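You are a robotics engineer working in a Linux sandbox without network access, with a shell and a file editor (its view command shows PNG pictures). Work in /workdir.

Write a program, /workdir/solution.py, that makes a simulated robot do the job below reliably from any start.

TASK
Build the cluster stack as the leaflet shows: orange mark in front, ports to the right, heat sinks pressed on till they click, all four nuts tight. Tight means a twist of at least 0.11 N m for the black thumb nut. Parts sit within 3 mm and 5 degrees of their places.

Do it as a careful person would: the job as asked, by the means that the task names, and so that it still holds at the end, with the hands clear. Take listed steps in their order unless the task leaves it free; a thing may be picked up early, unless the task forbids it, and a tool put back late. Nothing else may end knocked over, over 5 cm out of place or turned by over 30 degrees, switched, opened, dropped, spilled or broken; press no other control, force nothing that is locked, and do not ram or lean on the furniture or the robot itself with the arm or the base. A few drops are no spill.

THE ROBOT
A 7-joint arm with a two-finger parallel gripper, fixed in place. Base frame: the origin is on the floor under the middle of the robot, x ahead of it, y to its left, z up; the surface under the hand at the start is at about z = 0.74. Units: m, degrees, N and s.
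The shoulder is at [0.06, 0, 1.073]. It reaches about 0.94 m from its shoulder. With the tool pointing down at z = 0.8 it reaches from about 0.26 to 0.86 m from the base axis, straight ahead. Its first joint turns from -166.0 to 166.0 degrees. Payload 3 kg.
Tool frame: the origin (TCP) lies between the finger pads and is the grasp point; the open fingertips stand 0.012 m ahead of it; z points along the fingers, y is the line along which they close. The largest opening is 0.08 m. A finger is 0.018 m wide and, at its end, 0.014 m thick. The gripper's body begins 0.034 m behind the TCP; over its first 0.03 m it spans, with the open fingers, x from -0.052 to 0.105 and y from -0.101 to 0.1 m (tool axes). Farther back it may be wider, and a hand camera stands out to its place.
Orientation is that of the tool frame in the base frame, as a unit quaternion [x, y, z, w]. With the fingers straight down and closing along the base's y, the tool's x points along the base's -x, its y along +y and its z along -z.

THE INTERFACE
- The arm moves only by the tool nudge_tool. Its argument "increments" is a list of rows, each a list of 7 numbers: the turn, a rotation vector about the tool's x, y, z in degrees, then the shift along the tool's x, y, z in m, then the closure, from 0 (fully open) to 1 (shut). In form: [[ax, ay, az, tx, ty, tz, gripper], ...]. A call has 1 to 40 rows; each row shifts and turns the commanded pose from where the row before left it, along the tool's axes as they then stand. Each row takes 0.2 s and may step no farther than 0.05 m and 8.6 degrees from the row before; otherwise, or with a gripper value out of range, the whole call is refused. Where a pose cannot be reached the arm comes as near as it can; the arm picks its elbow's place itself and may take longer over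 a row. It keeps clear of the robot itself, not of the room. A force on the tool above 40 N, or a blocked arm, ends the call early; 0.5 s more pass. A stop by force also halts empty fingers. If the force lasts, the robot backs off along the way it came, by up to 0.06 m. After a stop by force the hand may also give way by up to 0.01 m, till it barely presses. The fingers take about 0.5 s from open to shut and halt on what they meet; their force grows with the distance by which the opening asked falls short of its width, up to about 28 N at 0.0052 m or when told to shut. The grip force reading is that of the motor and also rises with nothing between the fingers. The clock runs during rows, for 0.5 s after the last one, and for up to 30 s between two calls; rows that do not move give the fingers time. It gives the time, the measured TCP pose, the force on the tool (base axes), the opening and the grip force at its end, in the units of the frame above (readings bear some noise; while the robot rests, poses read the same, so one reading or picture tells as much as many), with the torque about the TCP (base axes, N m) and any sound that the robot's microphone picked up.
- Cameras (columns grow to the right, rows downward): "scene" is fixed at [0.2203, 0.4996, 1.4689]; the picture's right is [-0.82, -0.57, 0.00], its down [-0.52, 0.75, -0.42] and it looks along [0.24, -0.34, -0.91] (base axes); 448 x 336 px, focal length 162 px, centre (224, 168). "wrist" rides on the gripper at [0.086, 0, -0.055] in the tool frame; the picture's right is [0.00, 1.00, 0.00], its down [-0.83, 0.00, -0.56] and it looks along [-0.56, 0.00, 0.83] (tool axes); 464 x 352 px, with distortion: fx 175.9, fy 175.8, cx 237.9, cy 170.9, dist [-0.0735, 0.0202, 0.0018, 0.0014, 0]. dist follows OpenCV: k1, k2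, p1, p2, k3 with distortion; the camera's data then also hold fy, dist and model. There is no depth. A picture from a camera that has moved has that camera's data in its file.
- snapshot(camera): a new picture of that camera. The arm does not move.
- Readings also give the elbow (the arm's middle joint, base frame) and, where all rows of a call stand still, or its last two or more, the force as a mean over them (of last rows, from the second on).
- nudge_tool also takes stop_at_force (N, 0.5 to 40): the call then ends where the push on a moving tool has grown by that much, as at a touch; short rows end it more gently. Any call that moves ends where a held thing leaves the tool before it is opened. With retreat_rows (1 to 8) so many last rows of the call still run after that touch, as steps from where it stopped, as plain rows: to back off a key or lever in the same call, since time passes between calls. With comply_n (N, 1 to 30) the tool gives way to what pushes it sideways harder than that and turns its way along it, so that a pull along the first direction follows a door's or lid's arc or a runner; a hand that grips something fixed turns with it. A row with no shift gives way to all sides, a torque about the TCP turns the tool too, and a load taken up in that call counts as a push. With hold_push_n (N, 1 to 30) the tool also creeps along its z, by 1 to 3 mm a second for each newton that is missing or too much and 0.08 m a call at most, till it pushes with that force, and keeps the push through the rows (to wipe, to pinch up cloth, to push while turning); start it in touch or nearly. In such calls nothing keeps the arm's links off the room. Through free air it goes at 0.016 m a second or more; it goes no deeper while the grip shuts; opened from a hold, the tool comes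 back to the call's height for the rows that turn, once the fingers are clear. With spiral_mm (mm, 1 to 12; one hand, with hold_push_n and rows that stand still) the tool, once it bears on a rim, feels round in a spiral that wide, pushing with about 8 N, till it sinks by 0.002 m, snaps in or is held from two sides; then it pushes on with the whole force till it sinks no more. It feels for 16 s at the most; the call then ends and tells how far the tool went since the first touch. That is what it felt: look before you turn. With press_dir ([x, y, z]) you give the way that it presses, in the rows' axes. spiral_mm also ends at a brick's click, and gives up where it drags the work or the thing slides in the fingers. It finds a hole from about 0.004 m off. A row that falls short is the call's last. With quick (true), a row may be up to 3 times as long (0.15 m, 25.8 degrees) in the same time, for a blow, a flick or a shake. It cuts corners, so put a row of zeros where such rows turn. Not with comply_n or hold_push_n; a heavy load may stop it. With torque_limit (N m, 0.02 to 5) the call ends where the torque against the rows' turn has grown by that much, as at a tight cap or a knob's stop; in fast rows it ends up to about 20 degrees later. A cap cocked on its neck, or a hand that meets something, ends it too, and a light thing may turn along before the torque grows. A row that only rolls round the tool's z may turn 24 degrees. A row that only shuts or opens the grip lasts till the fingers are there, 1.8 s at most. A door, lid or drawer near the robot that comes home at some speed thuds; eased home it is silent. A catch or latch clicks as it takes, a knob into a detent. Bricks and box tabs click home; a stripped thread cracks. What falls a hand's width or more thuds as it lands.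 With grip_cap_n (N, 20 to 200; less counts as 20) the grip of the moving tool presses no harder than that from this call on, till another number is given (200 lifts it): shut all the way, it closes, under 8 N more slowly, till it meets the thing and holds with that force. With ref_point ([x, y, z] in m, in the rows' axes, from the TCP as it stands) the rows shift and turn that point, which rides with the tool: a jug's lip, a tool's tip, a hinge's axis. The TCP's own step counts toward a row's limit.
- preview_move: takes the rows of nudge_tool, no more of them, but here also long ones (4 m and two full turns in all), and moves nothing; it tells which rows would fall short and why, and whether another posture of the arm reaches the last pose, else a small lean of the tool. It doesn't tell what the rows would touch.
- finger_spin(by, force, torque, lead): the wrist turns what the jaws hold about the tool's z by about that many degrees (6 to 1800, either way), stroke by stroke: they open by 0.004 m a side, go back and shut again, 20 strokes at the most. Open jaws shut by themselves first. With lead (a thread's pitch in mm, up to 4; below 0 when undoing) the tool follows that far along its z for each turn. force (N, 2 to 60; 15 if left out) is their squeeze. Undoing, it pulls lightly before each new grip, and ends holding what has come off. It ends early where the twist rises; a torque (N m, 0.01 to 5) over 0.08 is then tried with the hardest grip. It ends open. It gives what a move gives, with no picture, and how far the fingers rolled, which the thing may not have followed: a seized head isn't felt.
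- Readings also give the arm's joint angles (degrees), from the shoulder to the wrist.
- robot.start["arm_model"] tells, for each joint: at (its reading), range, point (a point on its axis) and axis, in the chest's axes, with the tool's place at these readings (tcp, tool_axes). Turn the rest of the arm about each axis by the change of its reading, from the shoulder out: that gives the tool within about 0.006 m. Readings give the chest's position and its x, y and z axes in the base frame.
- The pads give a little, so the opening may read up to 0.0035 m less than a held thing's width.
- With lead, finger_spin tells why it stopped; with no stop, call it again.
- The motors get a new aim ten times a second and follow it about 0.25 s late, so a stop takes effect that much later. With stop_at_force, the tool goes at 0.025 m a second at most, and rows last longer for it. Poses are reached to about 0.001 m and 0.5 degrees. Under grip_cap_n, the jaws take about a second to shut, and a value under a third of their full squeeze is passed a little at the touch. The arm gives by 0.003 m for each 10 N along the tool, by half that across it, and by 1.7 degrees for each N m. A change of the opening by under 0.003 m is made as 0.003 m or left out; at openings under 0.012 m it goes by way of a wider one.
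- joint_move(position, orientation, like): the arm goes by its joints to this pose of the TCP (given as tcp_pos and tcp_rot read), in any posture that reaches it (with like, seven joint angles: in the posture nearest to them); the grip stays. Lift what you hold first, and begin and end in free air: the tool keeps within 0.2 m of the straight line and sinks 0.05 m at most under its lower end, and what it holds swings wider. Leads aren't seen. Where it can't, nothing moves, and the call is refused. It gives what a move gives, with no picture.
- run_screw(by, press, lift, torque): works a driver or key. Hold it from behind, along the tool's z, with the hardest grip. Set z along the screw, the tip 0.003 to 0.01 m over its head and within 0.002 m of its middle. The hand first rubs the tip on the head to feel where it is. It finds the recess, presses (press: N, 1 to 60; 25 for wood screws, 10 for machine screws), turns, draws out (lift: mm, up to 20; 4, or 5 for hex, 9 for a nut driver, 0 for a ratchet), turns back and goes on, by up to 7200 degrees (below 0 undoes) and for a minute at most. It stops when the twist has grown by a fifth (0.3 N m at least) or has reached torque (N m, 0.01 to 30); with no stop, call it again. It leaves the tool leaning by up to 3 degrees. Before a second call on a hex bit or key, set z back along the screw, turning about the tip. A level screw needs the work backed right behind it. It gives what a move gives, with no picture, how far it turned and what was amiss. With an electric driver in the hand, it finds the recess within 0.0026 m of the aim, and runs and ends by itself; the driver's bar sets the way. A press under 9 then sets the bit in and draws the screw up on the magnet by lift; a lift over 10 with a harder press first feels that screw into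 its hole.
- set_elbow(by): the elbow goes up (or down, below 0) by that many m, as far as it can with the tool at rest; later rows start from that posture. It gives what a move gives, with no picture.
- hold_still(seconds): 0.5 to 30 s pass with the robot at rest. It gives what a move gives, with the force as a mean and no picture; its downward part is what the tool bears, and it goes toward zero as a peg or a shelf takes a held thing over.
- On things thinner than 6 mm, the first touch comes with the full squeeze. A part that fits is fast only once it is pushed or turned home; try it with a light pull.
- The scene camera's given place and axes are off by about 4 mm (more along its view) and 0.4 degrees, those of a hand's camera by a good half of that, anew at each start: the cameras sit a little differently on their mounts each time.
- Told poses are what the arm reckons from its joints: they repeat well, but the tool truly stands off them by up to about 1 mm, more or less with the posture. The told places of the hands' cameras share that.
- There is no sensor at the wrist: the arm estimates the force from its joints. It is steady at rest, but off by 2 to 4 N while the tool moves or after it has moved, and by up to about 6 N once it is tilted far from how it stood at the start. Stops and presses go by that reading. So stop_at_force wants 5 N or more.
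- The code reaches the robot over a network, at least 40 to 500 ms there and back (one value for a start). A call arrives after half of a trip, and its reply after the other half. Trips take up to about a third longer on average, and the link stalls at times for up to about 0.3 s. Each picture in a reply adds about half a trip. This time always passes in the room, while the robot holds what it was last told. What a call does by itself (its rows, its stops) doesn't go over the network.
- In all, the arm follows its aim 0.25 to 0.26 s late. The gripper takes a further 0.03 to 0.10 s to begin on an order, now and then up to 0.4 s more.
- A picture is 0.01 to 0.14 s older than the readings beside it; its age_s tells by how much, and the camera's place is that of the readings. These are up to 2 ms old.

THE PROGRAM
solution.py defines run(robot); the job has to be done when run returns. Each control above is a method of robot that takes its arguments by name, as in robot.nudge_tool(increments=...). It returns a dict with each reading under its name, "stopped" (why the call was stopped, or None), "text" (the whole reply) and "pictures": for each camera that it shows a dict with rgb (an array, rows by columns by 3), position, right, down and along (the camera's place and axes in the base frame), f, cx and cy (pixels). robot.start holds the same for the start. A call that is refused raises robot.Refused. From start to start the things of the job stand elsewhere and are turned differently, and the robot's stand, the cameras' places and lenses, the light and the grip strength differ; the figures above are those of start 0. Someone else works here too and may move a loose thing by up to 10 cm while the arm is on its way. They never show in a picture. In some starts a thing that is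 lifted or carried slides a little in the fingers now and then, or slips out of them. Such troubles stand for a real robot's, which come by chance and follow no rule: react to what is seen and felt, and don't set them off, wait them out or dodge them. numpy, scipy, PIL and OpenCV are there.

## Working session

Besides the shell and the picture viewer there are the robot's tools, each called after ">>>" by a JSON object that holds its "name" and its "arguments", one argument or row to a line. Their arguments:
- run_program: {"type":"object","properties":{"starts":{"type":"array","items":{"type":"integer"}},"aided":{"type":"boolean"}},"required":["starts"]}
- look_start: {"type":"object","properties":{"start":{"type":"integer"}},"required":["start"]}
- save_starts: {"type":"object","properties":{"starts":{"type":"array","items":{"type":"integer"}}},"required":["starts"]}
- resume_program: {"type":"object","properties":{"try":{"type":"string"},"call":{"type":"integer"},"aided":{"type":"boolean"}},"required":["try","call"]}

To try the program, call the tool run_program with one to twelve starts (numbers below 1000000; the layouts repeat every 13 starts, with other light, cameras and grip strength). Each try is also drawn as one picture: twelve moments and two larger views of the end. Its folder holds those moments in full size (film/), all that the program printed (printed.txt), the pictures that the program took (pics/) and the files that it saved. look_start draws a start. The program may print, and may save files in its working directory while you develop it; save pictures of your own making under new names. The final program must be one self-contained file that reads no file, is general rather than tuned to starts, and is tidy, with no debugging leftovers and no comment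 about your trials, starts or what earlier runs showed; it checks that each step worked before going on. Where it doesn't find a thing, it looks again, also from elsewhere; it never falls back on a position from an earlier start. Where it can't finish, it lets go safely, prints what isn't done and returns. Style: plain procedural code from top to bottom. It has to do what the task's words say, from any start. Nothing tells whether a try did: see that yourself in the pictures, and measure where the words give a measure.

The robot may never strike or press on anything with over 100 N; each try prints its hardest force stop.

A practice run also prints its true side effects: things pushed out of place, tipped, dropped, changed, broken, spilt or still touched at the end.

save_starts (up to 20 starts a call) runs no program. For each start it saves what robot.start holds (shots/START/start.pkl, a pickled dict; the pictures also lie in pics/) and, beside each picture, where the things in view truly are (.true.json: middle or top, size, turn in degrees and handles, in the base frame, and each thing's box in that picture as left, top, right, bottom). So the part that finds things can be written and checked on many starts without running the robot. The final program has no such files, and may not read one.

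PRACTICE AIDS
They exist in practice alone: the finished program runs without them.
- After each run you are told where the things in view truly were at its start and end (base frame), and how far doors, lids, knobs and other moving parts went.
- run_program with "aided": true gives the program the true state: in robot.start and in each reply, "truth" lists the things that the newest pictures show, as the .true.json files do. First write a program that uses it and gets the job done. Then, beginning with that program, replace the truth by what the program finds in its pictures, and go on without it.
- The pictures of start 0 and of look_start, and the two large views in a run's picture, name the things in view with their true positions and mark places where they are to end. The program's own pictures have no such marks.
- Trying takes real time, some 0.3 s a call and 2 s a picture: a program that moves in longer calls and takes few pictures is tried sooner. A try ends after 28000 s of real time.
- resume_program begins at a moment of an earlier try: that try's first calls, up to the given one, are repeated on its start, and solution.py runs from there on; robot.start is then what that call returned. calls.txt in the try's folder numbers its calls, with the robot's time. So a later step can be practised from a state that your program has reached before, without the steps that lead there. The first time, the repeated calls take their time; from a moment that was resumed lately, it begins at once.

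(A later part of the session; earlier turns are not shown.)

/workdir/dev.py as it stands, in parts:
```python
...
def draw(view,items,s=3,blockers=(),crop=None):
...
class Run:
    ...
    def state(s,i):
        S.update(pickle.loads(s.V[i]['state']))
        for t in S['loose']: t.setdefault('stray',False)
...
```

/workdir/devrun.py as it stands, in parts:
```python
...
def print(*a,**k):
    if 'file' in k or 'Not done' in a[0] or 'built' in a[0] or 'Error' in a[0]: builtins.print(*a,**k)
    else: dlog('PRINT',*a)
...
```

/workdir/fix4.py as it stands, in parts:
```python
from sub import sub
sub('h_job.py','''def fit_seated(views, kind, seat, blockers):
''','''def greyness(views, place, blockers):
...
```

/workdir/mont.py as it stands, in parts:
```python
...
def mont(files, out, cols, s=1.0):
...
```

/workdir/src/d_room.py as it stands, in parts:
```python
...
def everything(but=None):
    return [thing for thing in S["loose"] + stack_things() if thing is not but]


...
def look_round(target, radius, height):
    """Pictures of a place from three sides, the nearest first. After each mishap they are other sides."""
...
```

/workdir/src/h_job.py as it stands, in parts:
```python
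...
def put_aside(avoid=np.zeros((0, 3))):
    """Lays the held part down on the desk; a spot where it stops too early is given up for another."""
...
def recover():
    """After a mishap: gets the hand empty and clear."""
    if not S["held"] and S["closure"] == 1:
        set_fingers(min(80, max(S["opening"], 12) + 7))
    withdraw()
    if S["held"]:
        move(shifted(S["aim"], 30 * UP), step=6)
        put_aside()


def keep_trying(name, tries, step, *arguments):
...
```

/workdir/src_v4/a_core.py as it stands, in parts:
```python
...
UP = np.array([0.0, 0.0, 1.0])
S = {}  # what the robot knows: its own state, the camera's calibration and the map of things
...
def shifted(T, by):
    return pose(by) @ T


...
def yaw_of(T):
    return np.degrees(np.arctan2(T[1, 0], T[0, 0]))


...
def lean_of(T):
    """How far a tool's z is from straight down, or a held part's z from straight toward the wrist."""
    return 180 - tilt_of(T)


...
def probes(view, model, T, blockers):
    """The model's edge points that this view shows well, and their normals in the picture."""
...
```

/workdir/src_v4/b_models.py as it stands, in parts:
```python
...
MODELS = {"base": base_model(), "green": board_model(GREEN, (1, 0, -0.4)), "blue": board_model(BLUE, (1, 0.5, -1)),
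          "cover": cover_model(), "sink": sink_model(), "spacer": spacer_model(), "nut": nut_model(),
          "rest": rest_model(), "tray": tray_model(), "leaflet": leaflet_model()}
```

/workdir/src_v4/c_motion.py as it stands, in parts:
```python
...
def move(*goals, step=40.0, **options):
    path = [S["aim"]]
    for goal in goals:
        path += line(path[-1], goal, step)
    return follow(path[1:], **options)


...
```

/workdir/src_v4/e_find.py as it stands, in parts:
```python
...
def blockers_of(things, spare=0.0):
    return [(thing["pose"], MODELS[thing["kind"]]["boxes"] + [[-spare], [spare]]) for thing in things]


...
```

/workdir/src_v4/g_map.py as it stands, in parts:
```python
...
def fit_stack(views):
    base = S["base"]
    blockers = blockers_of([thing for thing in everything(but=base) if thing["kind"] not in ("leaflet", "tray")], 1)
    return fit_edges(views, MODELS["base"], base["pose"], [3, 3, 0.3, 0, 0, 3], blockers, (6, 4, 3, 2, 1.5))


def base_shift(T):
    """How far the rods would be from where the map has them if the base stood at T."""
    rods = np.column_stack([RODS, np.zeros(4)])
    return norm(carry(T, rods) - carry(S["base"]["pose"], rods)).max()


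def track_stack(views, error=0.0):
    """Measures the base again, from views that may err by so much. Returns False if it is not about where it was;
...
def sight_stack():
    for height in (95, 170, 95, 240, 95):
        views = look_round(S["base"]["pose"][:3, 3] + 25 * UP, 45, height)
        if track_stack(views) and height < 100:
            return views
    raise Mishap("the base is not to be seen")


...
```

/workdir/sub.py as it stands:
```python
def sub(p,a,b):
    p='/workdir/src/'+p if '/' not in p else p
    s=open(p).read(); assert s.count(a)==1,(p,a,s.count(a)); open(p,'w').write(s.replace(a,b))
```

```bash
cd /workdir && sed -n 38,145p src/g_map.py; cat src/a_core.py
```

```text
    views = []
    for angle, radius, height in places:
        go(tool_pose(at_bearing(angle, radius, S["table"] + height), angle))
        views.append(look())
    return views


def find_base():
    """Looks round from high up, then more closely at each thing that may be the base."""
    for angles in ((-35, 0, 35, 70), (55, 20, -15), (-70, -35, 0, 35, 70, 105)):
        S["loose"] = []
        far = look_from((angle, 460, 300) for angle in angles)
        white_balance(far)
        for guess in detect(far, "base", (300, 0), 750, [])[:3]:
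            at = guess["pose"][:3, 3]
            if wood_round(far, at, 95) < 0.5:
                continue
            radius = np.clip(norm(at[:2] - SHOULDER[:2]) - 50, 400, 620)
            near = look_from((bearing(at) + aside, radius, 230) for aside in (14, 0, -14))
            S["loose"] = detect(far + near, "leaflet", at, 400, [])[:1]
            S["loose"] += detect(far + near, "tray", at, 600, S["loose"])[:1]
            if any(base["score"] > 0.55 and calibrate(base) for base in detect(near, "base", at, 130, S["loose"])[:1]):
                return
    raise Mishap("the base was not found")


def loose(kind):
    return [thing for thing in S["loose"] if thing["kind"] == kind]


def is_gone(views, thing, blockers):
    """Whether the views show a thing's place, but neither its colours nor its edges."""
    kind, T, at = thing["kind"], thing["pose"], middle_of(thing)
    if sum(in_sight(view, [at + 12 * UP], blockers)[0] for view in views) < min(2, len(views)):
        return False
    support = fit_edges(best_views(views, at), MODELS[kind], T, [1, 1, 0, 0, 0, 0], blockers, (2, 1.5))[1]
    return support < 0.68 and colour_score(views, kind, T, blockers) < 0.55


def refresh(views, kinds, middle, half):
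    """Brings the map up to date for some kinds of things that stand upright within a square."""
    for kind in kinds:
        old = [thing for thing in loose(kind) if not thing["stray"]]
        forget(old)
        others = everything()
        left = SOUGHT[kind][0] - sum(thing["kind"] == kind for thing in [*others, S["held"] or S["base"]])
        new = detect(views, kind, middle, half, others) if left > 0 else []
        new = [thing for thing in new if on_desk(middle_of(thing), -150)][:left + (kind in SMALL)]
        for thing in old:
            at = middle_of(thing)
            same = [other for other in new if norm(middle_of(other) - at) < (14 if kind in SMALL else 1e9)]
            for other in same:
                other["failures"] = thing["failures"]
            within = np.abs(at[:2] - middle[:2]).max() < half
            if not same and not (within and is_gone(views, thing, blockers_of(others, 1.5))):
                new.append(thing)
        S["loose"] += new


def survey(span):
    """Looks over the desk to either side of the base and maps what lies there. Returns the pictures."""
    middle, views = bearing(S["base"]["pose"][:3, 3]), []
    for radius, way in ((450, 1), (610, -1), (770, 1)):
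        for aside in way * np.linspace(-span, span, round(span / 85) + 1):
            T = viewpoint(at_bearing(middle + np.degrees(aside / max(radius, 600)), radius, S["table"]), 30, 0, 190)
            if T is not None:
                go(T)
                views.append(look())
    centre = at_bearing(middle, 640, S["table"])
    track_stack(best_views(views, S["base"]["pose"][:3, 3] + 12 * UP), 2)
    refresh(views, [*FLAT, *([] if loose("rest") else ["rest"]), *SMALL], centre, span + 150)
    plan, cells = plan_view(views, centre, span + 150, 0, 5)
    S["covered"] = cells[plan[..., WOOD] < 0.4][:, :2]
    if S["desk"] is None:
        sure = hull_of([thing for thing in everything() if thing["kind"] not in SMALL or thing["score"] > 1.6])
        S["desk"] = cv2.convexHull(np.float32(sure[sure[:, 2] < S["table"] + 30, :2]))
    return views


def fit_stack(views):
    base = S["base"]
    blockers = blockers_of([thing for thing in everything(but=base) if thing["kind"] not in ("leaflet", "tray")], 1)
    return fit_edges(views, MODELS["base"], base["pose"], [3, 3, 0.3, 0, 0, 3], blockers, (6, 4, 3, 2, 1.5))


def base_shift(T):
    """How far the rods would be from where the map has them if the base stood at T."""
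    rods = np.column_stack([RODS, np.zeros(4)])
    return norm(carry(T, rods) - carry(S["base"]["pose"], rods)).max()


def track_stack(views, error=0.0):
    """Measures the base again, from views that may err by so much. Returns False if it is not about where it was;
    then the map has the best new guess."""
    T, support = fit_stack(views)
    if support > 0.62 and base_shift(T) > error:
        S["base"]["pose"] = T
    if support > 0.62 or (support > 0.45 and base_shift(T) < 1.5):
        return True
    for guess in detect(views, "base", S["base"]["pose"][:3, 3], 160, [])[:1]:
        S["base"]["pose"] = guess["pose"]
    return False


def sight_stack():
    for height in (95, 170, 95, 240, 95):
        views = look_round(S["base"]["pose"][:3, 3] + 25 * UP, 45, height)
        if track_stack(views) and height < 100:
"""Builds the cluster stack as the leaflet shows it.

The hand's camera finds the base and maps the loose parts. Each part is then looked at closely, picked up, measured
in the fingers, lowered onto its rods or chip, and checked on its seat. A part that has been moved or dropped is
searched for and fetched again. Last, the stack is turned till its mark is in front, and each nut is tried for tight.
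"""
import itertools

import cv2
import numpy as np
from scipy.spatial import cKDTree
from scipy.spatial.transform import Rotation

# Lengths are in mm and angles in degrees. A pose is a 4 x 4 matrix in the robot's base frame.

UP = np.array([0.0, 0.0, 1.0])
S = {}  # what the robot knows: its own state, the camera's calibration and the map of things


class Mishap(Exception):
    """A step did not work out."""


def need(condition, complaint):
    if not condition:
        raise Mishap(complaint)


# ---------------------------------------------------------------- geometry

def pose(at=(0, 0, 0), yaw=0.0, turn=None):
    T = np.eye(4)
    T[:3, :3] = Rotation.from_rotvec((0, 0, yaw) if turn is None else turn, degrees=True).as_matrix()
    T[:3, 3] = at
    return T


def inv(T):
    out = np.eye(4)
    out[:3, :3] = T[:3, :3].T
    out[:3, 3] = -T[:3, :3].T @ T[:3, 3]
    return out


def carry(T, points):
    return np.asarray(points, float) @ T[:3, :3].T + T[:3, 3]


def shifted(T, by):
    return pose(by) @ T


def turn_of(T):
    return Rotation.from_matrix(T[:3, :3]).as_rotvec(degrees=True)


def yaw_of(T):
    return np.degrees(np.arctan2(T[1, 0], T[0, 0]))


def tilt_of(T):
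    """How far a thing's z is from straight up."""
    return np.degrees(np.arccos(np.clip(T[2, 2], -1, 1)))


def lean_of(T):
    """How far a tool's z is from straight down, or a held part's z from straight toward the wrist."""
    return 180 - tilt_of(T)


def wrap(angle, period=360.0):
    return (angle + period / 2) % period - period / 2


def norm(v):
    return np.linalg.norm(v, axis=-1)


def unit(v):
    return v / np.maximum(norm(v), 1e-9)[..., None]


def grid(*axes):
    return np.stack(np.meshgrid(*axes, indexing="ij"), -1).reshape(-1, len(axes)).astype(float)


def nudged(T, step):
    """T shifted by step[:3] and turned about its own origin by step[3:], along the base axes."""
    out = pose(turn=step[3:]) @ T
    out[:3, 3] = T[:3, 3] + step[:3]
    return out


# ---------------------------------------------------------------- pictures

def make_view(picture, tool, opening):
    axes = np.column_stack([picture["right"], picture["down"], picture["along"]])
    told = pose(1000 * np.asarray(picture["position"]), turn=Rotation.from_matrix(axes).as_rotvec(degrees=True))
    return {"rgb": np.float32(picture["rgb"]), "told": told, "tool": tool, "opening": opening, "held": [],
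            "focal": np.array([picture["f"], picture.get("fy", picture["f"])]),
            "centre": np.array([picture["cx"], picture["cy"]]) - 0.5,
            "dist": np.asarray(picture.get("dist", np.zeros(5)), float)}


def eye(view):
    return view["told"] @ S["lens_shift"]


def project(view, points, camera=None):
    q = carry(inv(eye(view) if camera is None else camera), points)
    depth = np.maximum(q[..., 2], 1e-3)
    x, y = np.clip(q[..., 0] / depth, -3, 3), np.clip(q[..., 1] / depth, -3, 3)
    k1, k2, p1, p2, k3 = view["dist"]
    r = x * x + y * y
    radial = 1 + r * (k1 + r * (k2 + r * k3))
    u = x * radial + 2 * p1 * x * y + p2 * (r + 2 * x * x)
    v = y * radial + 2 * p2 * x * y + p1 * (r + 2 * y * y)
    return np.stack([u, v], -1) * view["focal"] + view["centre"]


def sample(image, pixels, how=cv2.INTER_LINEAR):
    flat = np.float32(pixels).reshape(-1, 2)
    padded = np.concatenate([flat, np.zeros((1024 - len(flat) % 1024, 2), np.float32)]).reshape(-1, 1024, 2)
    values = cv2.remap(image, padded, None, how, borderMode=cv2.BORDER_REPLICATE)
    return values.reshape(-1, *image.shape[2:])[:len(flat)].reshape(pixels.shape[:-1] + image.shape[2:])


def in_picture(view, pixels, margin=3):
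    rows, columns = view["rgb"].shape[:2]
    return np.all((pixels > margin) & (pixels < [columns - 1 - margin, rows - 1 - margin]), axis=-1)


def hidden(origin, points, blockers):
    """Which points lie behind a box, seen from origin. Blockers are (pose, boxes as low and high corners)."""
    out = np.zeros(len(points), bool)
    for T, boxes in blockers:
        start = carry(inv(T), points)[:, None]
        way = carry(inv(T), origin) - start
        way[np.abs(way) < 1e-9] = 1e-9
        a, b = (boxes[:, 0] + 0.1 - start) / way, (boxes[:, 1] - 0.1 - start) / way
        enter, leave = np.minimum(a, b).max(-1), np.maximum(a, b).min(-1)
        out |= ((enter < leave) & (leave > 0) & (enter < 1)).any(-1)
    return out


def box(x0, x1, y0, y1, z0, z1):
    return [[min(x0, x1), min(y0, y1), z0], [max(x0, x1), max(y0, y1), z1]]


def finger_boxes(opening, spare=0.0):
    steps = [(0, 14, 9, -8, 12), (4, 20, 10, -18, -8), (8, 27, 11, -36, -18)]
    return np.array([box(-half - spare, half + spare, side * (opening / 2 + inner - spare),
                         side * (opening / 2 + outer + spare), z0, z1 + spare)
                     for inner, outer, half, z0, z1 in steps for side in (-1, 1)], float)


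def in_the_way(view):
    """The hand and what it holds, as blockers."""
    hand = np.concatenate([finger_boxes(view["opening"], 1.5), [box(-40, 26, -105, 105, -45, -32)]])
    return [(view["tool"], hand), *view["held"]]


def in_sight(view, points, blockers=()):
    blockers = [*blockers, *in_the_way(view)]
    return in_picture(view, project(view, points)) & ~hidden(eye(view)[:3, 3], points, blockers)


# ---------------------------------------------------------------- edge fitting

def edge(points, outward, colour=(0, 0, 0), wall=0.0, weight=1.0):
    """Rows of: point, outward direction, direction along the edge, colour inside less outside, wall, weight."""
    points, outward = np.asarray(points, float), np.asarray(outward, float)
    rest = np.tile([*unit(np.array(colour, float)), wall, weight], (len(points), 1))
    return np.hstack([points, np.broadcast_to(outward, points.shape),
                      np.broadcast_to(np.cross(UP, outward), points.shape), rest])


def ring(x, y, z, radius, count, **kind):
    angle = np.linspace(0, 2 * np.pi, count, endpoint=False)
    outward = np.column_stack([np.cos(angle), np.sin(angle), 0 * angle])
    return edge([x, y, z] + radius * outward, outward, **kind)


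def rim(x, y, z, length, width, corner=1.5, pitch=3.0, **kind):
    parts = []
    for outward, reach, span in (((1, 0, 0), length, width), ((-1, 0, 0), length, width),
                                 ((0, 1, 0), width, length), ((0, -1, 0), width, length)):
        count = max(1, round((span - 2 * corner) / pitch))
        along = ((np.arange(count) + 0.5) / count - 0.5) * (span - 2 * corner)
        middle = np.array([x, y, z]) + np.array(outward) * reach / 2
        parts.append(edge(middle + along[:, None] * np.cross(UP, outward), outward, **kind))
    return np.vstack(parts)


def flanks(posts, origin):
    """The outlines of upright cylinders (x, y, radius, low, high, colour) as seen from origin."""
    parts = []
    for x, y, radius, low, high, colour in posts:
        toward = np.array([origin[0] - x, origin[1] - y, 0.0])
        share = radius / max(norm(toward), 1e-6)
        if share > 0.3:
            continue
        for side in (-1, 1):
            outward = share * unit(toward) + side * np.sqrt(1 - share ** 2) * np.cross(UP, unit(toward))
            heights = np.linspace(low, high, max(2, round((high - low) / 2.5)))
            part = edge([x, y, 0] + radius * outward + heights[:, None] * UP, outward, colour)
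            part[:, 6:9] = UP
            parts.append(part)
    return parts


def probes(view, model, T, blockers):
    """The model's edge points that this view shows well, and their normals in the picture."""
    origin = carry(inv(T), eye(view)[:3, 3])
    rows = np.vstack([model["edges"]] + flanks(model["posts"], origin))
    at, outward, along, wall = rows[:, :3], rows[:, 3:6], rows[:, 6:9], rows[:, 12]
    pixel = project(view, carry(T, at))
    tangent = unit(project(view, carry(T, at + 0.2 * along)) - pixel)
    normal = np.column_stack([tangent[:, 1], -tangent[:, 0]])
    normal *= np.sign(np.sum(normal * (project(view, carry(T, at + 0.2 * outward)) - pixel), 1))[:, None]
    foot = np.sum(normal * (project(view, carry(T, at - wall[:, None] * UP)) - pixel), 1)
    keep = (foot < 0.5) | (foot > 3.5)
    blockers = [*blockers, (T, model["boxes"])]
    for aside in (-0.7, 0.7):
        keep &= in_sight(view, carry(T, at + aside * outward) + 0.2 * UP, blockers)
    return rows[keep], pixel[keep], normal[keep]


def find_edges(view, rows, pixel, normal, reach):
    """For each probe: how far along its normal the edge lies (px), and how clear it is (0 to 1)."""
    steps = np.arange(-reach - 1.5, reach + 1.6, 0.5)
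    line = sample(view["rgb"], pixel[:, None] + steps[None, :, None] * normal[:, None], cv2.INTER_CUBIC)
    drop = (line[:, :-4] + line[:, 1:-3] - line[:, 3:-1] - line[:, 4:]) / 3
    colour = rows[:, None, 9:12]
    strength = np.where(norm(colour) > 0, np.sum(drop * colour, -1), norm(drop))
    strength /= line.mean((1, 2))[:, None] + 40
    left, middle, right = strength[:, :-2], strength[:, 1:-1], strength[:, 2:]
    peaks = np.where((middle >= left) & (middle > right), np.sqrt(np.maximum(middle, 0)), 0)
    best = np.argmax(peaks * np.exp(-(steps[3:-3] / reach) ** 2), 1)
    left, middle, right, peak = (a[np.arange(len(best)), best] for a in (left, middle, right, peaks))
    fine = np.clip(0.25 * (left - right) / np.minimum(left - 2 * middle + right, -1e-9), -0.25, 0.25)
    return steps[3:-3][best] + fine, np.clip((peak ** 2 - 0.012) / 0.04, 0, 1)


def fit_edges(views, model, T, free, blockers=(), reaches=(4, 3, 2, 1.5), lens=False):
    """Moves T (and with lens the camera on its mount) till the model's edges lie on those in the views.

    free lists how far each of x, y, z and the three turns may be off; 0 holds it. Returns the pose and
    the share of its visible edges that the pictures confirm."""
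    spread = np.array([*free, *([5, 5, 5, 0.3, 0.3, 0.3] if lens else [0] * 6)], float)
    active = np.flatnonzero(spread)
    first_pose, first_lens, x, support = T, S["lens_shift"], np.zeros(12), 0.0
    for reach in reaches:
        found = []
        for view in views:
            rows, pixel, normal = probes(view, model, T, blockers)
            if len(rows):
                offset, clear = find_edges(view, rows, pixel, normal, reach)
                found.append((view, rows[:, :3], pixel + offset[:, None] * normal, normal, clear, rows[:, 13]))
        if not found:
            return T, 0.0

        def misses(x):
            moved, shift = nudged(first_pose, x[:6]), first_lens @ pose(x[6:9], turn=x[9:])
            return np.concatenate([np.sum(normal * (project(view, carry(moved, at), view["told"] @ shift) - seen), 1)
                                   for view, at, seen, normal, _, _ in found])

        clear, weight = (np.concatenate([entry[k] for entry in found]) for k in (4, 5))
        miss = misses(x)
        slope = np.column_stack([(misses(x + 0.01 * np.eye(12)[k]) - miss) / 0.01 for k in active])
        step, prior = np.zeros(len(active)), 1 / spread[active] ** 2
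        for scale in np.geomspace(reach, max(0.35, reach / 5), 6):
            trust = clear * weight / (1 + ((miss + slope @ step) / scale) ** 2)
            step = -np.linalg.solve(slope.T @ (slope * trust[:, None]) + np.diag(prior),
                                    slope.T @ (trust * miss) + prior * x[active])
        x[active] += step
        T, S["lens_shift"] = nudged(first_pose, x[:6]), first_lens @ pose(x[6:9], turn=x[9:])
        confirmed = (clear > 0.3) & (np.abs(miss + slope @ step) < 0.8)
        support = np.sum(weight * confirmed) / max(weight.sum(), 12)
    return T, support
```

```bash
cd /workdir && cat > c38.py <<'E'
from dev import *
r=Run(38,224)
ims=[]
for idx in ([19,20,21],[28,29,30],[43,44,45],[65,66,67],[70,71,72]):
    r.state(idx[0]); V=[r[i] for i in idx]
    T,s=fit_stack(V); print(idx,S['base']['pose'][:3,3],yaw_of(S['base']['pose']),'->',T[:3,3],yaw_of(T),s)
    base=S['base']; bl=blockers_of([t for t in everything(but=base) if t['kind'] not in('leaflet','tray')],1)
    for v in V:
        rows,px,n=probes(v,MODELS['base'],T,bl); print('   ',v['n'],len(rows),(rows[:,2]>60).sum(),lean_of(v['tool']))
        if idx[0] in(28,43): ims.append(draw(v,[(MODELS['base'],T)],2,bl))
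mont.mont(ims,'v/a.png',3,0.7)
E
python3 c38.py
```

```text
[19, 20, 21] [725.77  12.97 740.06] 78.25935256766552 -> [725.81  12.67 739.97] 78.5546452906762 0.8567901234567904
    19 35 0 14.057332433925097
    20 0 0 13.942514311688171
    21 72 1 13.886254048620373
[28, 29, 30] [725.77  12.97 740.06] 78.25935256766552 -> [727.58  12.55 740.15] 77.57757825550098 0.6580086580086579
    28 21 6 0.17057337952206808
    29 22 3 14.12202385674459
    30 24 6 27.78225518070201
[43, 44, 45] [727.49  12.62 740.15] 77.73553947550285 -> [727.54  12.68 740.18] 77.41603509462632 0.549645390070922
    43 22 6 0.18205575604980595
    44 31 12 27.875164731613125
    45 25 6 28.018553876054852
[65, 66, 67] [727.49  12.62 740.15] 77.73553947550285 -> [725.46  12.78 740.14] 78.23955692355413 0.7528409090909091
    65 101 12 0.3191755840953192
    66 16 6 27.81863250086957
    67 79 12 27.85187619195591
[70, 71, 72] [725.46  12.72 740.15] 78.25042107475689 -> [725.73  13.04 740.28] 77.48196151281661 0.7748691099476441
    70 66 8 0.3404632064519433
    71 52 10 0.21989443480921977
    72 37 8 0.4821898153937241
```

View /workdir/v/a.png

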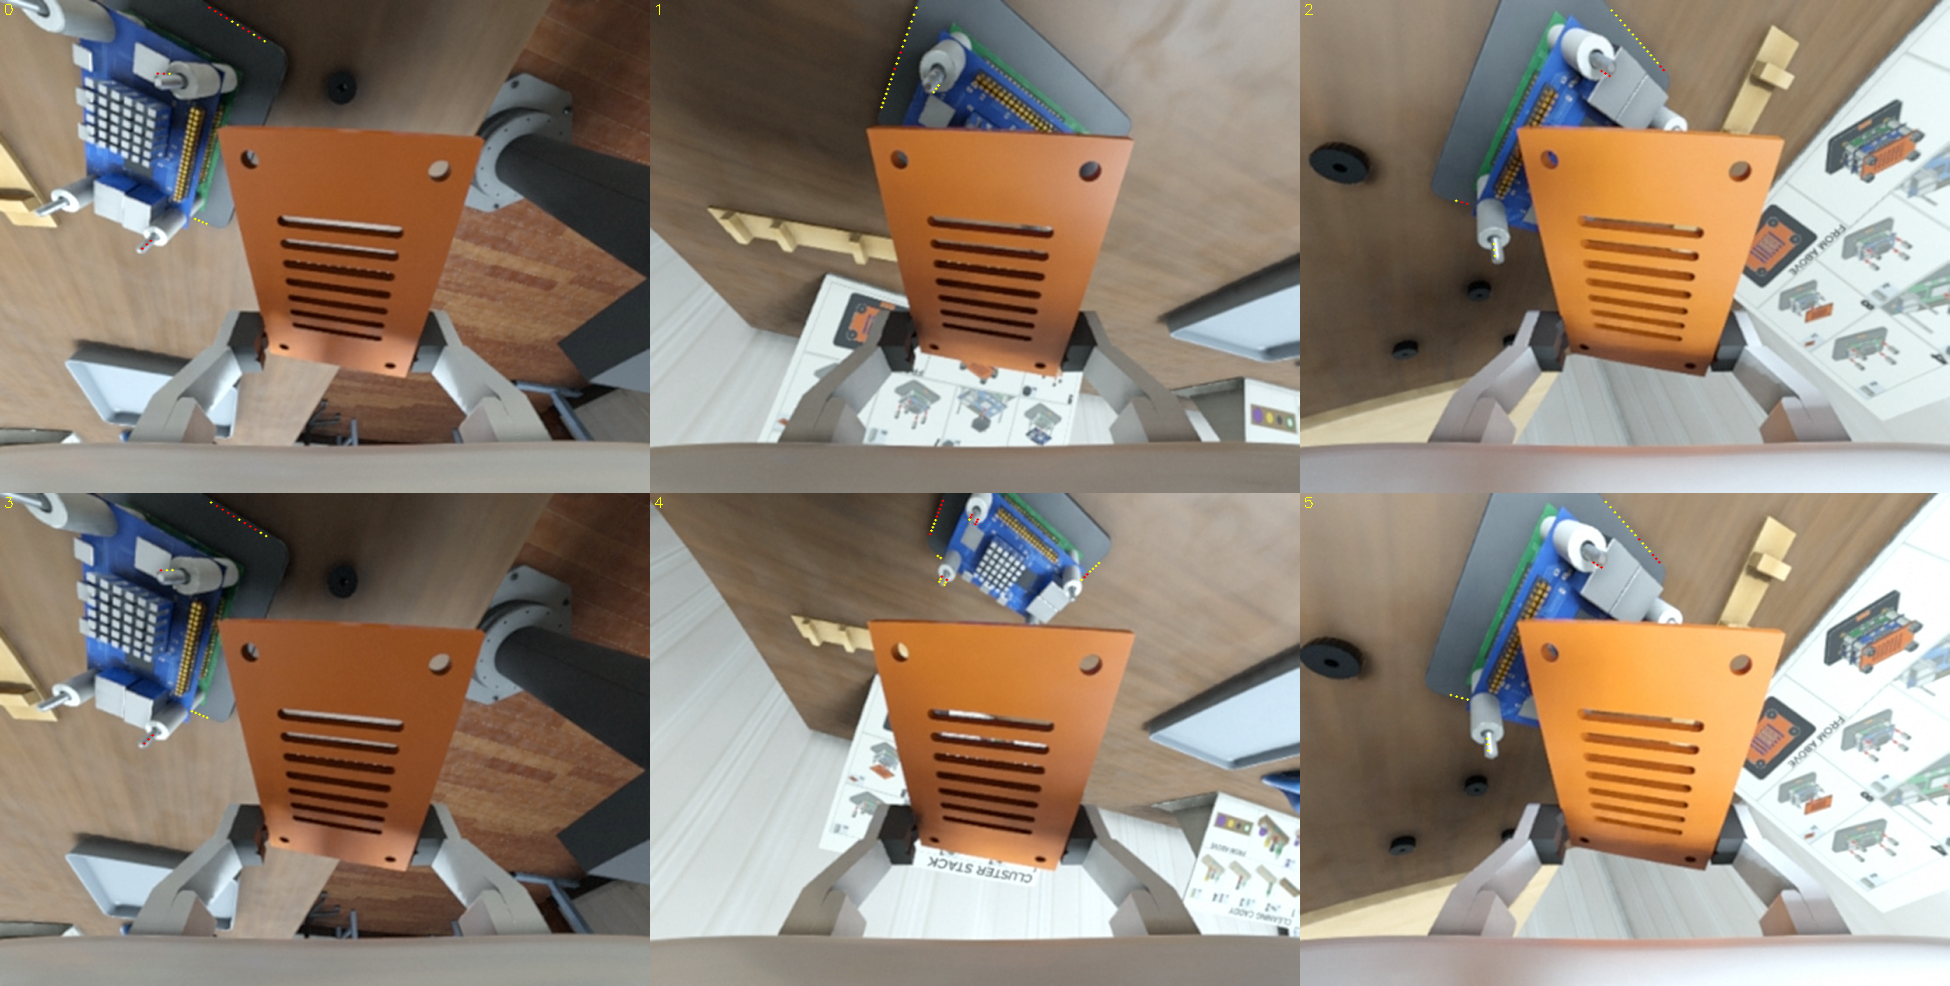

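```bash
cd /workdir && sed -n 140,150p src/g_map.py && cat src/c_motion.py
```

```text
def sight_stack():
    for height in (95, 170, 95, 240, 95):
        views = look_round(S["base"]["pose"][:3, 3] + 25 * UP, 45, height)
        if track_stack(views) and height < 100:
            return views
    raise Mishap("the base is not to be seen")


# How far a held part is likely to be off, along and about the tool's axes.


# ---------------------------------------------------------------- moving the arm

SHOULDER = np.array([60.0, 0.0, 1073.0])
FINGERS_DOWN = pose(turn=(0, 180, 0))


def tool_pose(at, yaw, lean=(0, 0, 0)):
    """Fingers down with the camera looking toward yaw, then leant by a rotation vector."""
    return pose(at, turn=lean) @ pose(yaw=yaw) @ FINGERS_DOWN


def bearing(at):
    return np.degrees(np.arctan2(at[1] - SHOULDER[1], at[0] - SHOULDER[0]))


def tool_angles(T):
    """The yaw, counted within the turn that the wrist allows at this place, and the lean."""
    axis = np.cross(-UP, T[:3, 2])
    lean = unit(axis) * np.degrees(np.arctan2(norm(axis), -T[2, 2]))
    middle = bearing(T[:3, 3]) + 45
    return middle + wrap(yaw_of(pose(turn=-lean) @ T @ FINGERS_DOWN) - middle), lean


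def note(reply):
    S["reply"] = reply
    S["tool"] = pose(1000 * np.array(reply["tcp_pos"]),
                     turn=Rotation.from_quat(reply["tcp_rot"]).as_rotvec(degrees=True))
    S["opening"] = 1000 * reply["width"]
    S["heard"] += str(reply.get("heard", ""))
    return reply


def rows_for(path):
    steps = [inv(a) @ b for a, b in zip([S["aim"], *path], path)]
    return [[*map(float, turn_of(step)), *map(float, step[:3, 3] / 1000), S["closure"]] for step in steps]


def follow(path, opening=None, rest=0, **options):
    """Runs through a list of tool poses. Returns whether the arm got to the last one."""
    if opening is not None:
        S["closure"] = float(np.clip(1 - opening / 80, 0, 1))
    path = list(path) + [path[-1]] * rest
    for first in range(0, len(path), 40):
        reply = note(S["robot"].nudge_tool(increments=rows_for(path[first:first + 40]), **options))
        halted = reply["stopped"] or "out of reach" in reply["text"]
        S["aim"] = S["tool"] if halted else path[first:first + 40][-1]
        if S["held"] and S["opening"] < max(S["held"]["width"] - 5, 0.2):
            S["astray"] = give_up_hold()
            raise Mishap("it slipped out of the fingers")
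        if halted:
            return False
    return True


def new_thing(kind, T, score=2.0, stray=False):
    """A stray is a part that may lie anyhow and on anything."""
    return {"kind": kind, "pose": T, "score": score, "stray": stray, "failures": 0}


def give_up_hold():
    """The part that was held, at the place where it left the hand."""
    held, S["held"] = S["held"], None
    return new_thing(held["kind"], S["tool"] @ held["grip"], stray=True)


def line(start, goal, step=40.0, turn=8.0):
    (yaw0, lean0), (yaw1, lean1) = tool_angles(start), tool_angles(goal)
    way = goal[:3, 3] - start[:3, 3]
    count = int(np.ceil(max(1e-6, norm(way) / step, (abs(yaw1 - yaw0) + norm(lean1 - lean0)) / turn)))
    return [tool_pose(start[:3, 3] + t * way, yaw0 + t * (yaw1 - yaw0), lean0 + t * (lean1 - lean0))
            for t in np.arange(1, count + 1) / count]


def move(*goals, step=40.0, **options):
    path = [S["aim"]]
    for goal in goals:
        path += line(path[-1], goal, step)
    return follow(path[1:], **options)


def look():
    """A picture from the hand. Its camera's place is also the finest reading of the tool's pose."""
    view = make_view(S["robot"].snapshot(camera="wrist")["pictures"]["wrist"], S["tool"], S["opening"])
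    S["mounts"].append(inv(S["tool"]) @ view["told"])
    mounts = np.array(S["mounts"])
    mount = pose(mounts[:, :3, 3].mean(0), turn=Rotation.from_matrix(mounts[:, :3, :3]).mean().as_rotvec(degrees=True))
    S["mount"], view["tool"] = mount, view["told"] @ inv(mount)
    S["tool"], S["view"] = view["tool"], view
    view["held"] = held_blockers(view["tool"])
    return view


def held_blockers(tool):
    held = S["held"]
    return [(tool @ held["grip"], MODELS[held["kind"]]["boxes"] + [[-3.5], [3.5]])] if held else []


def correct(goal, within, share):
    """Returns whether the tool is at the goal. If not, it mends the aim, by way of a rise: the arm skips tiny steps."""
    miss = np.array([*(goal[:3, 3] - S["tool"][:3, 3]), *turn_of(goal @ inv(S["tool"]))])
    if norm(miss[:2]) < within and abs(miss[2]) < 0.9 and norm(miss[3:]) < 0.5:
        return True
    need(norm(miss[:3]) < 25 and norm(miss[3:]) < 18, "the arm does not get where it is sent")
    aim = nudged(S["aim"], share * miss)
    need(move(shifted(aim, 2.5 * UP), aim), "the arm was stopped")
    return False


def settle(goal, within):
    """Brings the tool exactly to a pose. Returns the picture from there."""
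    for share in (1, 0.7, 0.7):
        view = look()
        if correct(goal, within, share):
            return view
    return look()


def push(way, step, enough=np.inf):
    """Moves straight on till something resists, and a little harder if more than enough is left. Returns the rest."""
    end, direction, left = S["tool"][:3, 3] + way, unit(way), norm(way)
    for force in (7, 10):
        if move(shifted(S["aim"], left * direction), step=step, stop_at_force=force):
            return 0.0
        left = max(0.0, (end - S["tool"][:3, 3]) @ direction)
        if left <= enough:
            break
    return left


def set_fingers(opening):
    follow([S["aim"]], opening=opening)
```

```bash
cd /workdir && python3 - <<'E'
from sub import sub
sub('g_map.py','''def sight_stack():
    for height in (95, 170, 95, 240, 95):
        views = look_round(S["base"]["pose"][:3, 3] + 25 * UP, 45, height)
        if track_stack(views) and height < 100:
''','''def sight_stack():
    """Measures the base from close by. Past the held cover so little of it shows that only a large shift counts."""
    error = 3 if S["held"] and S["held"]["kind"] == "cover" else 0
    for height in (95, 170, 95, 240, 95):
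        views = look_round(S["base"]["pose"][:3, 3] + 25 * UP, 45, height)
        if track_stack(views, error) and height < 100:
''')
sub('h_job.py','''        move(shifted(S["aim"], 30 * UP), step=6)
        put_aside()
''','''        move(shifted(S["aim"], 30 * UP), step=6)
        put_aside()
        sight_stack()
''')
E
grep -n "def track_stack" -A12 src/g_map.py; sh build.sh body_res.py
```

```text
129:def track_stack(views, error=0.0):
130-    """Measures the base again, from views that may err by so much. Returns False if it is not about where it was;
131-    then the map has the best new guess."""
132-    T, support = fit_stack(views)
133-    if support > 0.62 and base_shift(T) > error:
134-        S["base"]["pose"] = T
135-    if support > 0.62 or (support > 0.45 and base_shift(T) < 1.5):
136-        return True
137-    for guess in detect(views, "base", S["base"]["pose"][:3, 3], 160, [])[:1]:
138-        S["base"]["pose"] = guess["pose"]
139-    return False
140-
141-
```

>>> {"name": "resume_program", "arguments": {
  "try": "035_start226",
  "call": 486
}}

```text
start 226: the program ran to its end; ended at 1026 s after 136 calls; force stops 0; side effects: none; picture: runs/039_start226/film.png
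truly, at the start (base frame, m): cluster base middle [0.667, 0.281, 0.781], turned 37.0 degrees; green node board middle [0.757, 0.132, 0.755], turned 38.0 degrees; white spacer middle [0.468, 0.517, 0.751], turned -49.0 degrees; white spacer middle [0.347, 0.424, 0.751], turned 99.0 degrees; white spacer middle [0.459, 0.327, 0.751], turned 4.0 degrees; white spacer middle [0.586, 0.398, 0.751], turned -152.0 degrees; blue node board middle [0.725, 0.453, 0.765], turned -50.0 degrees; white spacer middle [0.536, 0.485, 0.751], turned 145.0 degrees; white spacer middle [0.474, 0.405, 0.751], turned -1.0 degrees; white spacer middle [0.583, 0.331, 0.751], turned 39.0 degrees; vented cover middle [0.808, 0.355, 0.758], turned -50.0 degrees; clip-on heat sink middle [0.755, 0.24, 0.747], turned -34.0 degrees; clip-on heat sink middle [0.852, 0.216, 0.747], turned -72.0 degrees; grey tray middle [0.385, 0.64, 0.752], turned -45.0 degrees
truly, at the end (base frame, m): cluster base middle [0.667, 0.281, 0.781], turned 38.0 degrees; green node board middle [0.668, 0.281, 0.771], turned 38.0 degrees; white spacer middle [0.711, 0.287, 0.798], turned -31.0 degrees; white spacer middle [0.65, 0.24, 0.774], turned -8.0 degrees; white spacer middle [0.711, 0.287, 0.774], turned -115.0 degrees; blue node board middle [0.667, 0.281, 0.794], turned 38.0 degrees; white spacer middle [0.649, 0.239, 0.798], turned 122.0 degrees; vented cover middle [0.667, 0.281, 0.811], turned -142.0 degrees; clip-on heat sink middle [0.661, 0.274, 0.795], turned -142.0 degrees; black thumb nut middle [0.681, 0.176, 0.745], turned -45.0 degrees; black thumb nut middle [0.612, 0.171, 0.745], turned -25.0 degrees; black thumb nut middle [0.77, 0.179, 0.745], turned -35.0 degrees; board rest middle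 [0.81, 0.356, 0.748], turned -50.0 degrees; cluster leaflet middle [0.924, 0.495, 0.873], turned -43.0 degrees
truly, parts that move: kitchen scale tare button slides from 0 (shut) to 2 (open) mm: -0 at the start, -0 to -0 on the way, -0 at the end
The stack is built and its nuts are tight.
```

```bash
cd /workdir && python3 - <<'E'
from sub import sub
sub('g_map.py','(support > 0.45 and base_shift(T) < 1.5)','(support > 0.45 and base_shift(T) < max(error, 1.5))')
E
cut -c1-200 runs/039_start226/log.txt | head -60; sh build.sh body_res.py
```

```text
   8  803  fit_stack -> v3 n3 [ 0.2  0.3 -0. ] y0.0 t0.0 0.85
   8  803  survey v4 330
  38  846    fit_stack -> v15 n4 [ 0.3 -0.2 -0.2] y-0.2 t0.0 0.81
  38  846  survey -> lea(857,425|0.9) tra(389,641|0.7) cov(809,354|2.0) res(809,357|0.8) nut(827,81|1.9) nut(612,170|1.8) nut(770,178|1.8) nut(682,175|1.5)
  38  846  install v19 cover [ 0.   0.  69.2] real 548
  44  862      fit_stack -> v21 n3 [-0.2 -0.2 -0.1] y0.1 t0.0 0.95
  44  862    locate -> cover [808.4 353.9 755.8] y130.1 t0.2 s1.98
  44  862    plan_grasp -> None
  44  862    drag v22 cover [808.4 353.9 755.8] y130.1 t0.2 s1.98
  45  862        preview every row is in reach
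  45  862      plan_drag -> [-38.1 -22.    0. ] [813.7 351.5 773.7] lean 15
  51  870      ! nudge_tool stopped in row 24: the force on the tool changed by as much as was ask   F [1.3, -0.4, 3.7] w 0.0 at [814.7 351.1 774.9]  q7 -125.8 Tz 0.12 0.0
  53  877      ! nudge_tool stopped in row 5: the force on the tool changed by as much as was aske   F [0.7, 0.1, 0.2] w 0.0 at [806.8 346.  774.9]  q7 -123.8 Tz 0.06 0.08
  55  881      ! nudge_tool stopped in row 4: the force on the tool changed by as much as was aske   F [0.6, 1.9, 2.5] w 0.0 at [798.  342.2 774. ]  q7 -122.1 Tz 0.0 -0.04
  57  884      ! nudge_tool stopped in row 6: the force on the tool changed by as much as was aske   F [1.9, 1.0, 1.9] w 0.0 at [789.7 336.7 773.3]  q7 -120.8 Tz 0.03 0.0
  65  899      fit_stack -> v26 n3 [-0.4 -0.1 -0.2] y0.2 t0.0 0.89
  65  899    locate -> cover [778.9 336.7 749.8] y130.0 t20.3 s1.96
  65  899    plan_grasp -> None
  65  899    drag v27 cover [778.9 336.7 749.8] y130.0 t20.3 s1.96
  66  899        preview every row is in reach
  66  899      plan_drag -> [-11.4 -42.5   0. ] [783.5 344.  773.8] lean 30
  72  913      ! nudge_tool stopped in row 23: the force on the tool changed by as much as was ask   F [0.3, 0.7, 3.0] w 0.0 at [784.8 344.2 775.7]  q7 -174.0 Tz 0.23 0.18
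  74  920      ! nudge_tool stopped in row 4: the force on the tool changed by as much as was aske   F [1.9, 1.3, 2.8] w 0.0 at [781.8 332.7 772.4]  q7 -174.3 Tz 0.24 0.26
  85  942      fit_stack -> v31 n3 [-0.1 -0.3 -0.1] y0.1 t0.0 0.93
  85  942    locate -> cover [774.1 324.  739.8] y129.6 t0.4 s1.99
  85  942    plan_grasp -> None
  85  942    drag v32 cover [774.1 324.  739.8] y129.6 t0.4 s1.99
  86  942        preview every row is in reach
  86  942      plan_drag -> [-11.4 -42.5   0. ] [773.1 315.1 762.4] lean 30
 106  982      fit_stack -> v36 n3 [-0.1 -0.4 -0.1] y-0.0 t0.0 0.90
 106  982    locate -> cover [770.5 298.  739.7] y-57.6 t0.2 s2.00
 106  982    plan_grasp -> grasp w58 slant0 lean0 lead6.5 r0 k0  gap4.8 reach21 c4.6
 117  999      grip v40 moved 0.82 sup 0.99 [-27.6   0.4  13.8] lean 0.4
 119 1003        fit_stack -> v41 n1 [-0.9 -0.2  0. ] y0.1 t0.0 0.92
 125 1006      line_up -> v45
 135 1024    fit_stack -> v47 n3 [-0.1 -0.1  0. ] y-0.1 t0.0 0.87
 135 1024    fit_seated -> v47 cover [-0.2  0.1 -0.4] y0.5 t0.2 0.79
 136 1026  end real 695 cpu 18 mem 209
```

```bash
cd /workdir && cat src/*.py > solution.py && python3 -c "import solution" && awk 'length>120' solution.py | wc -l && python3 -m pyflakes solution.py 2>&1 | head -3; cp solution.py final_040.py; rm -rf src_v5; cp -r src src_v5
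```

```text
0
python3.13: No module named pyflakes
```

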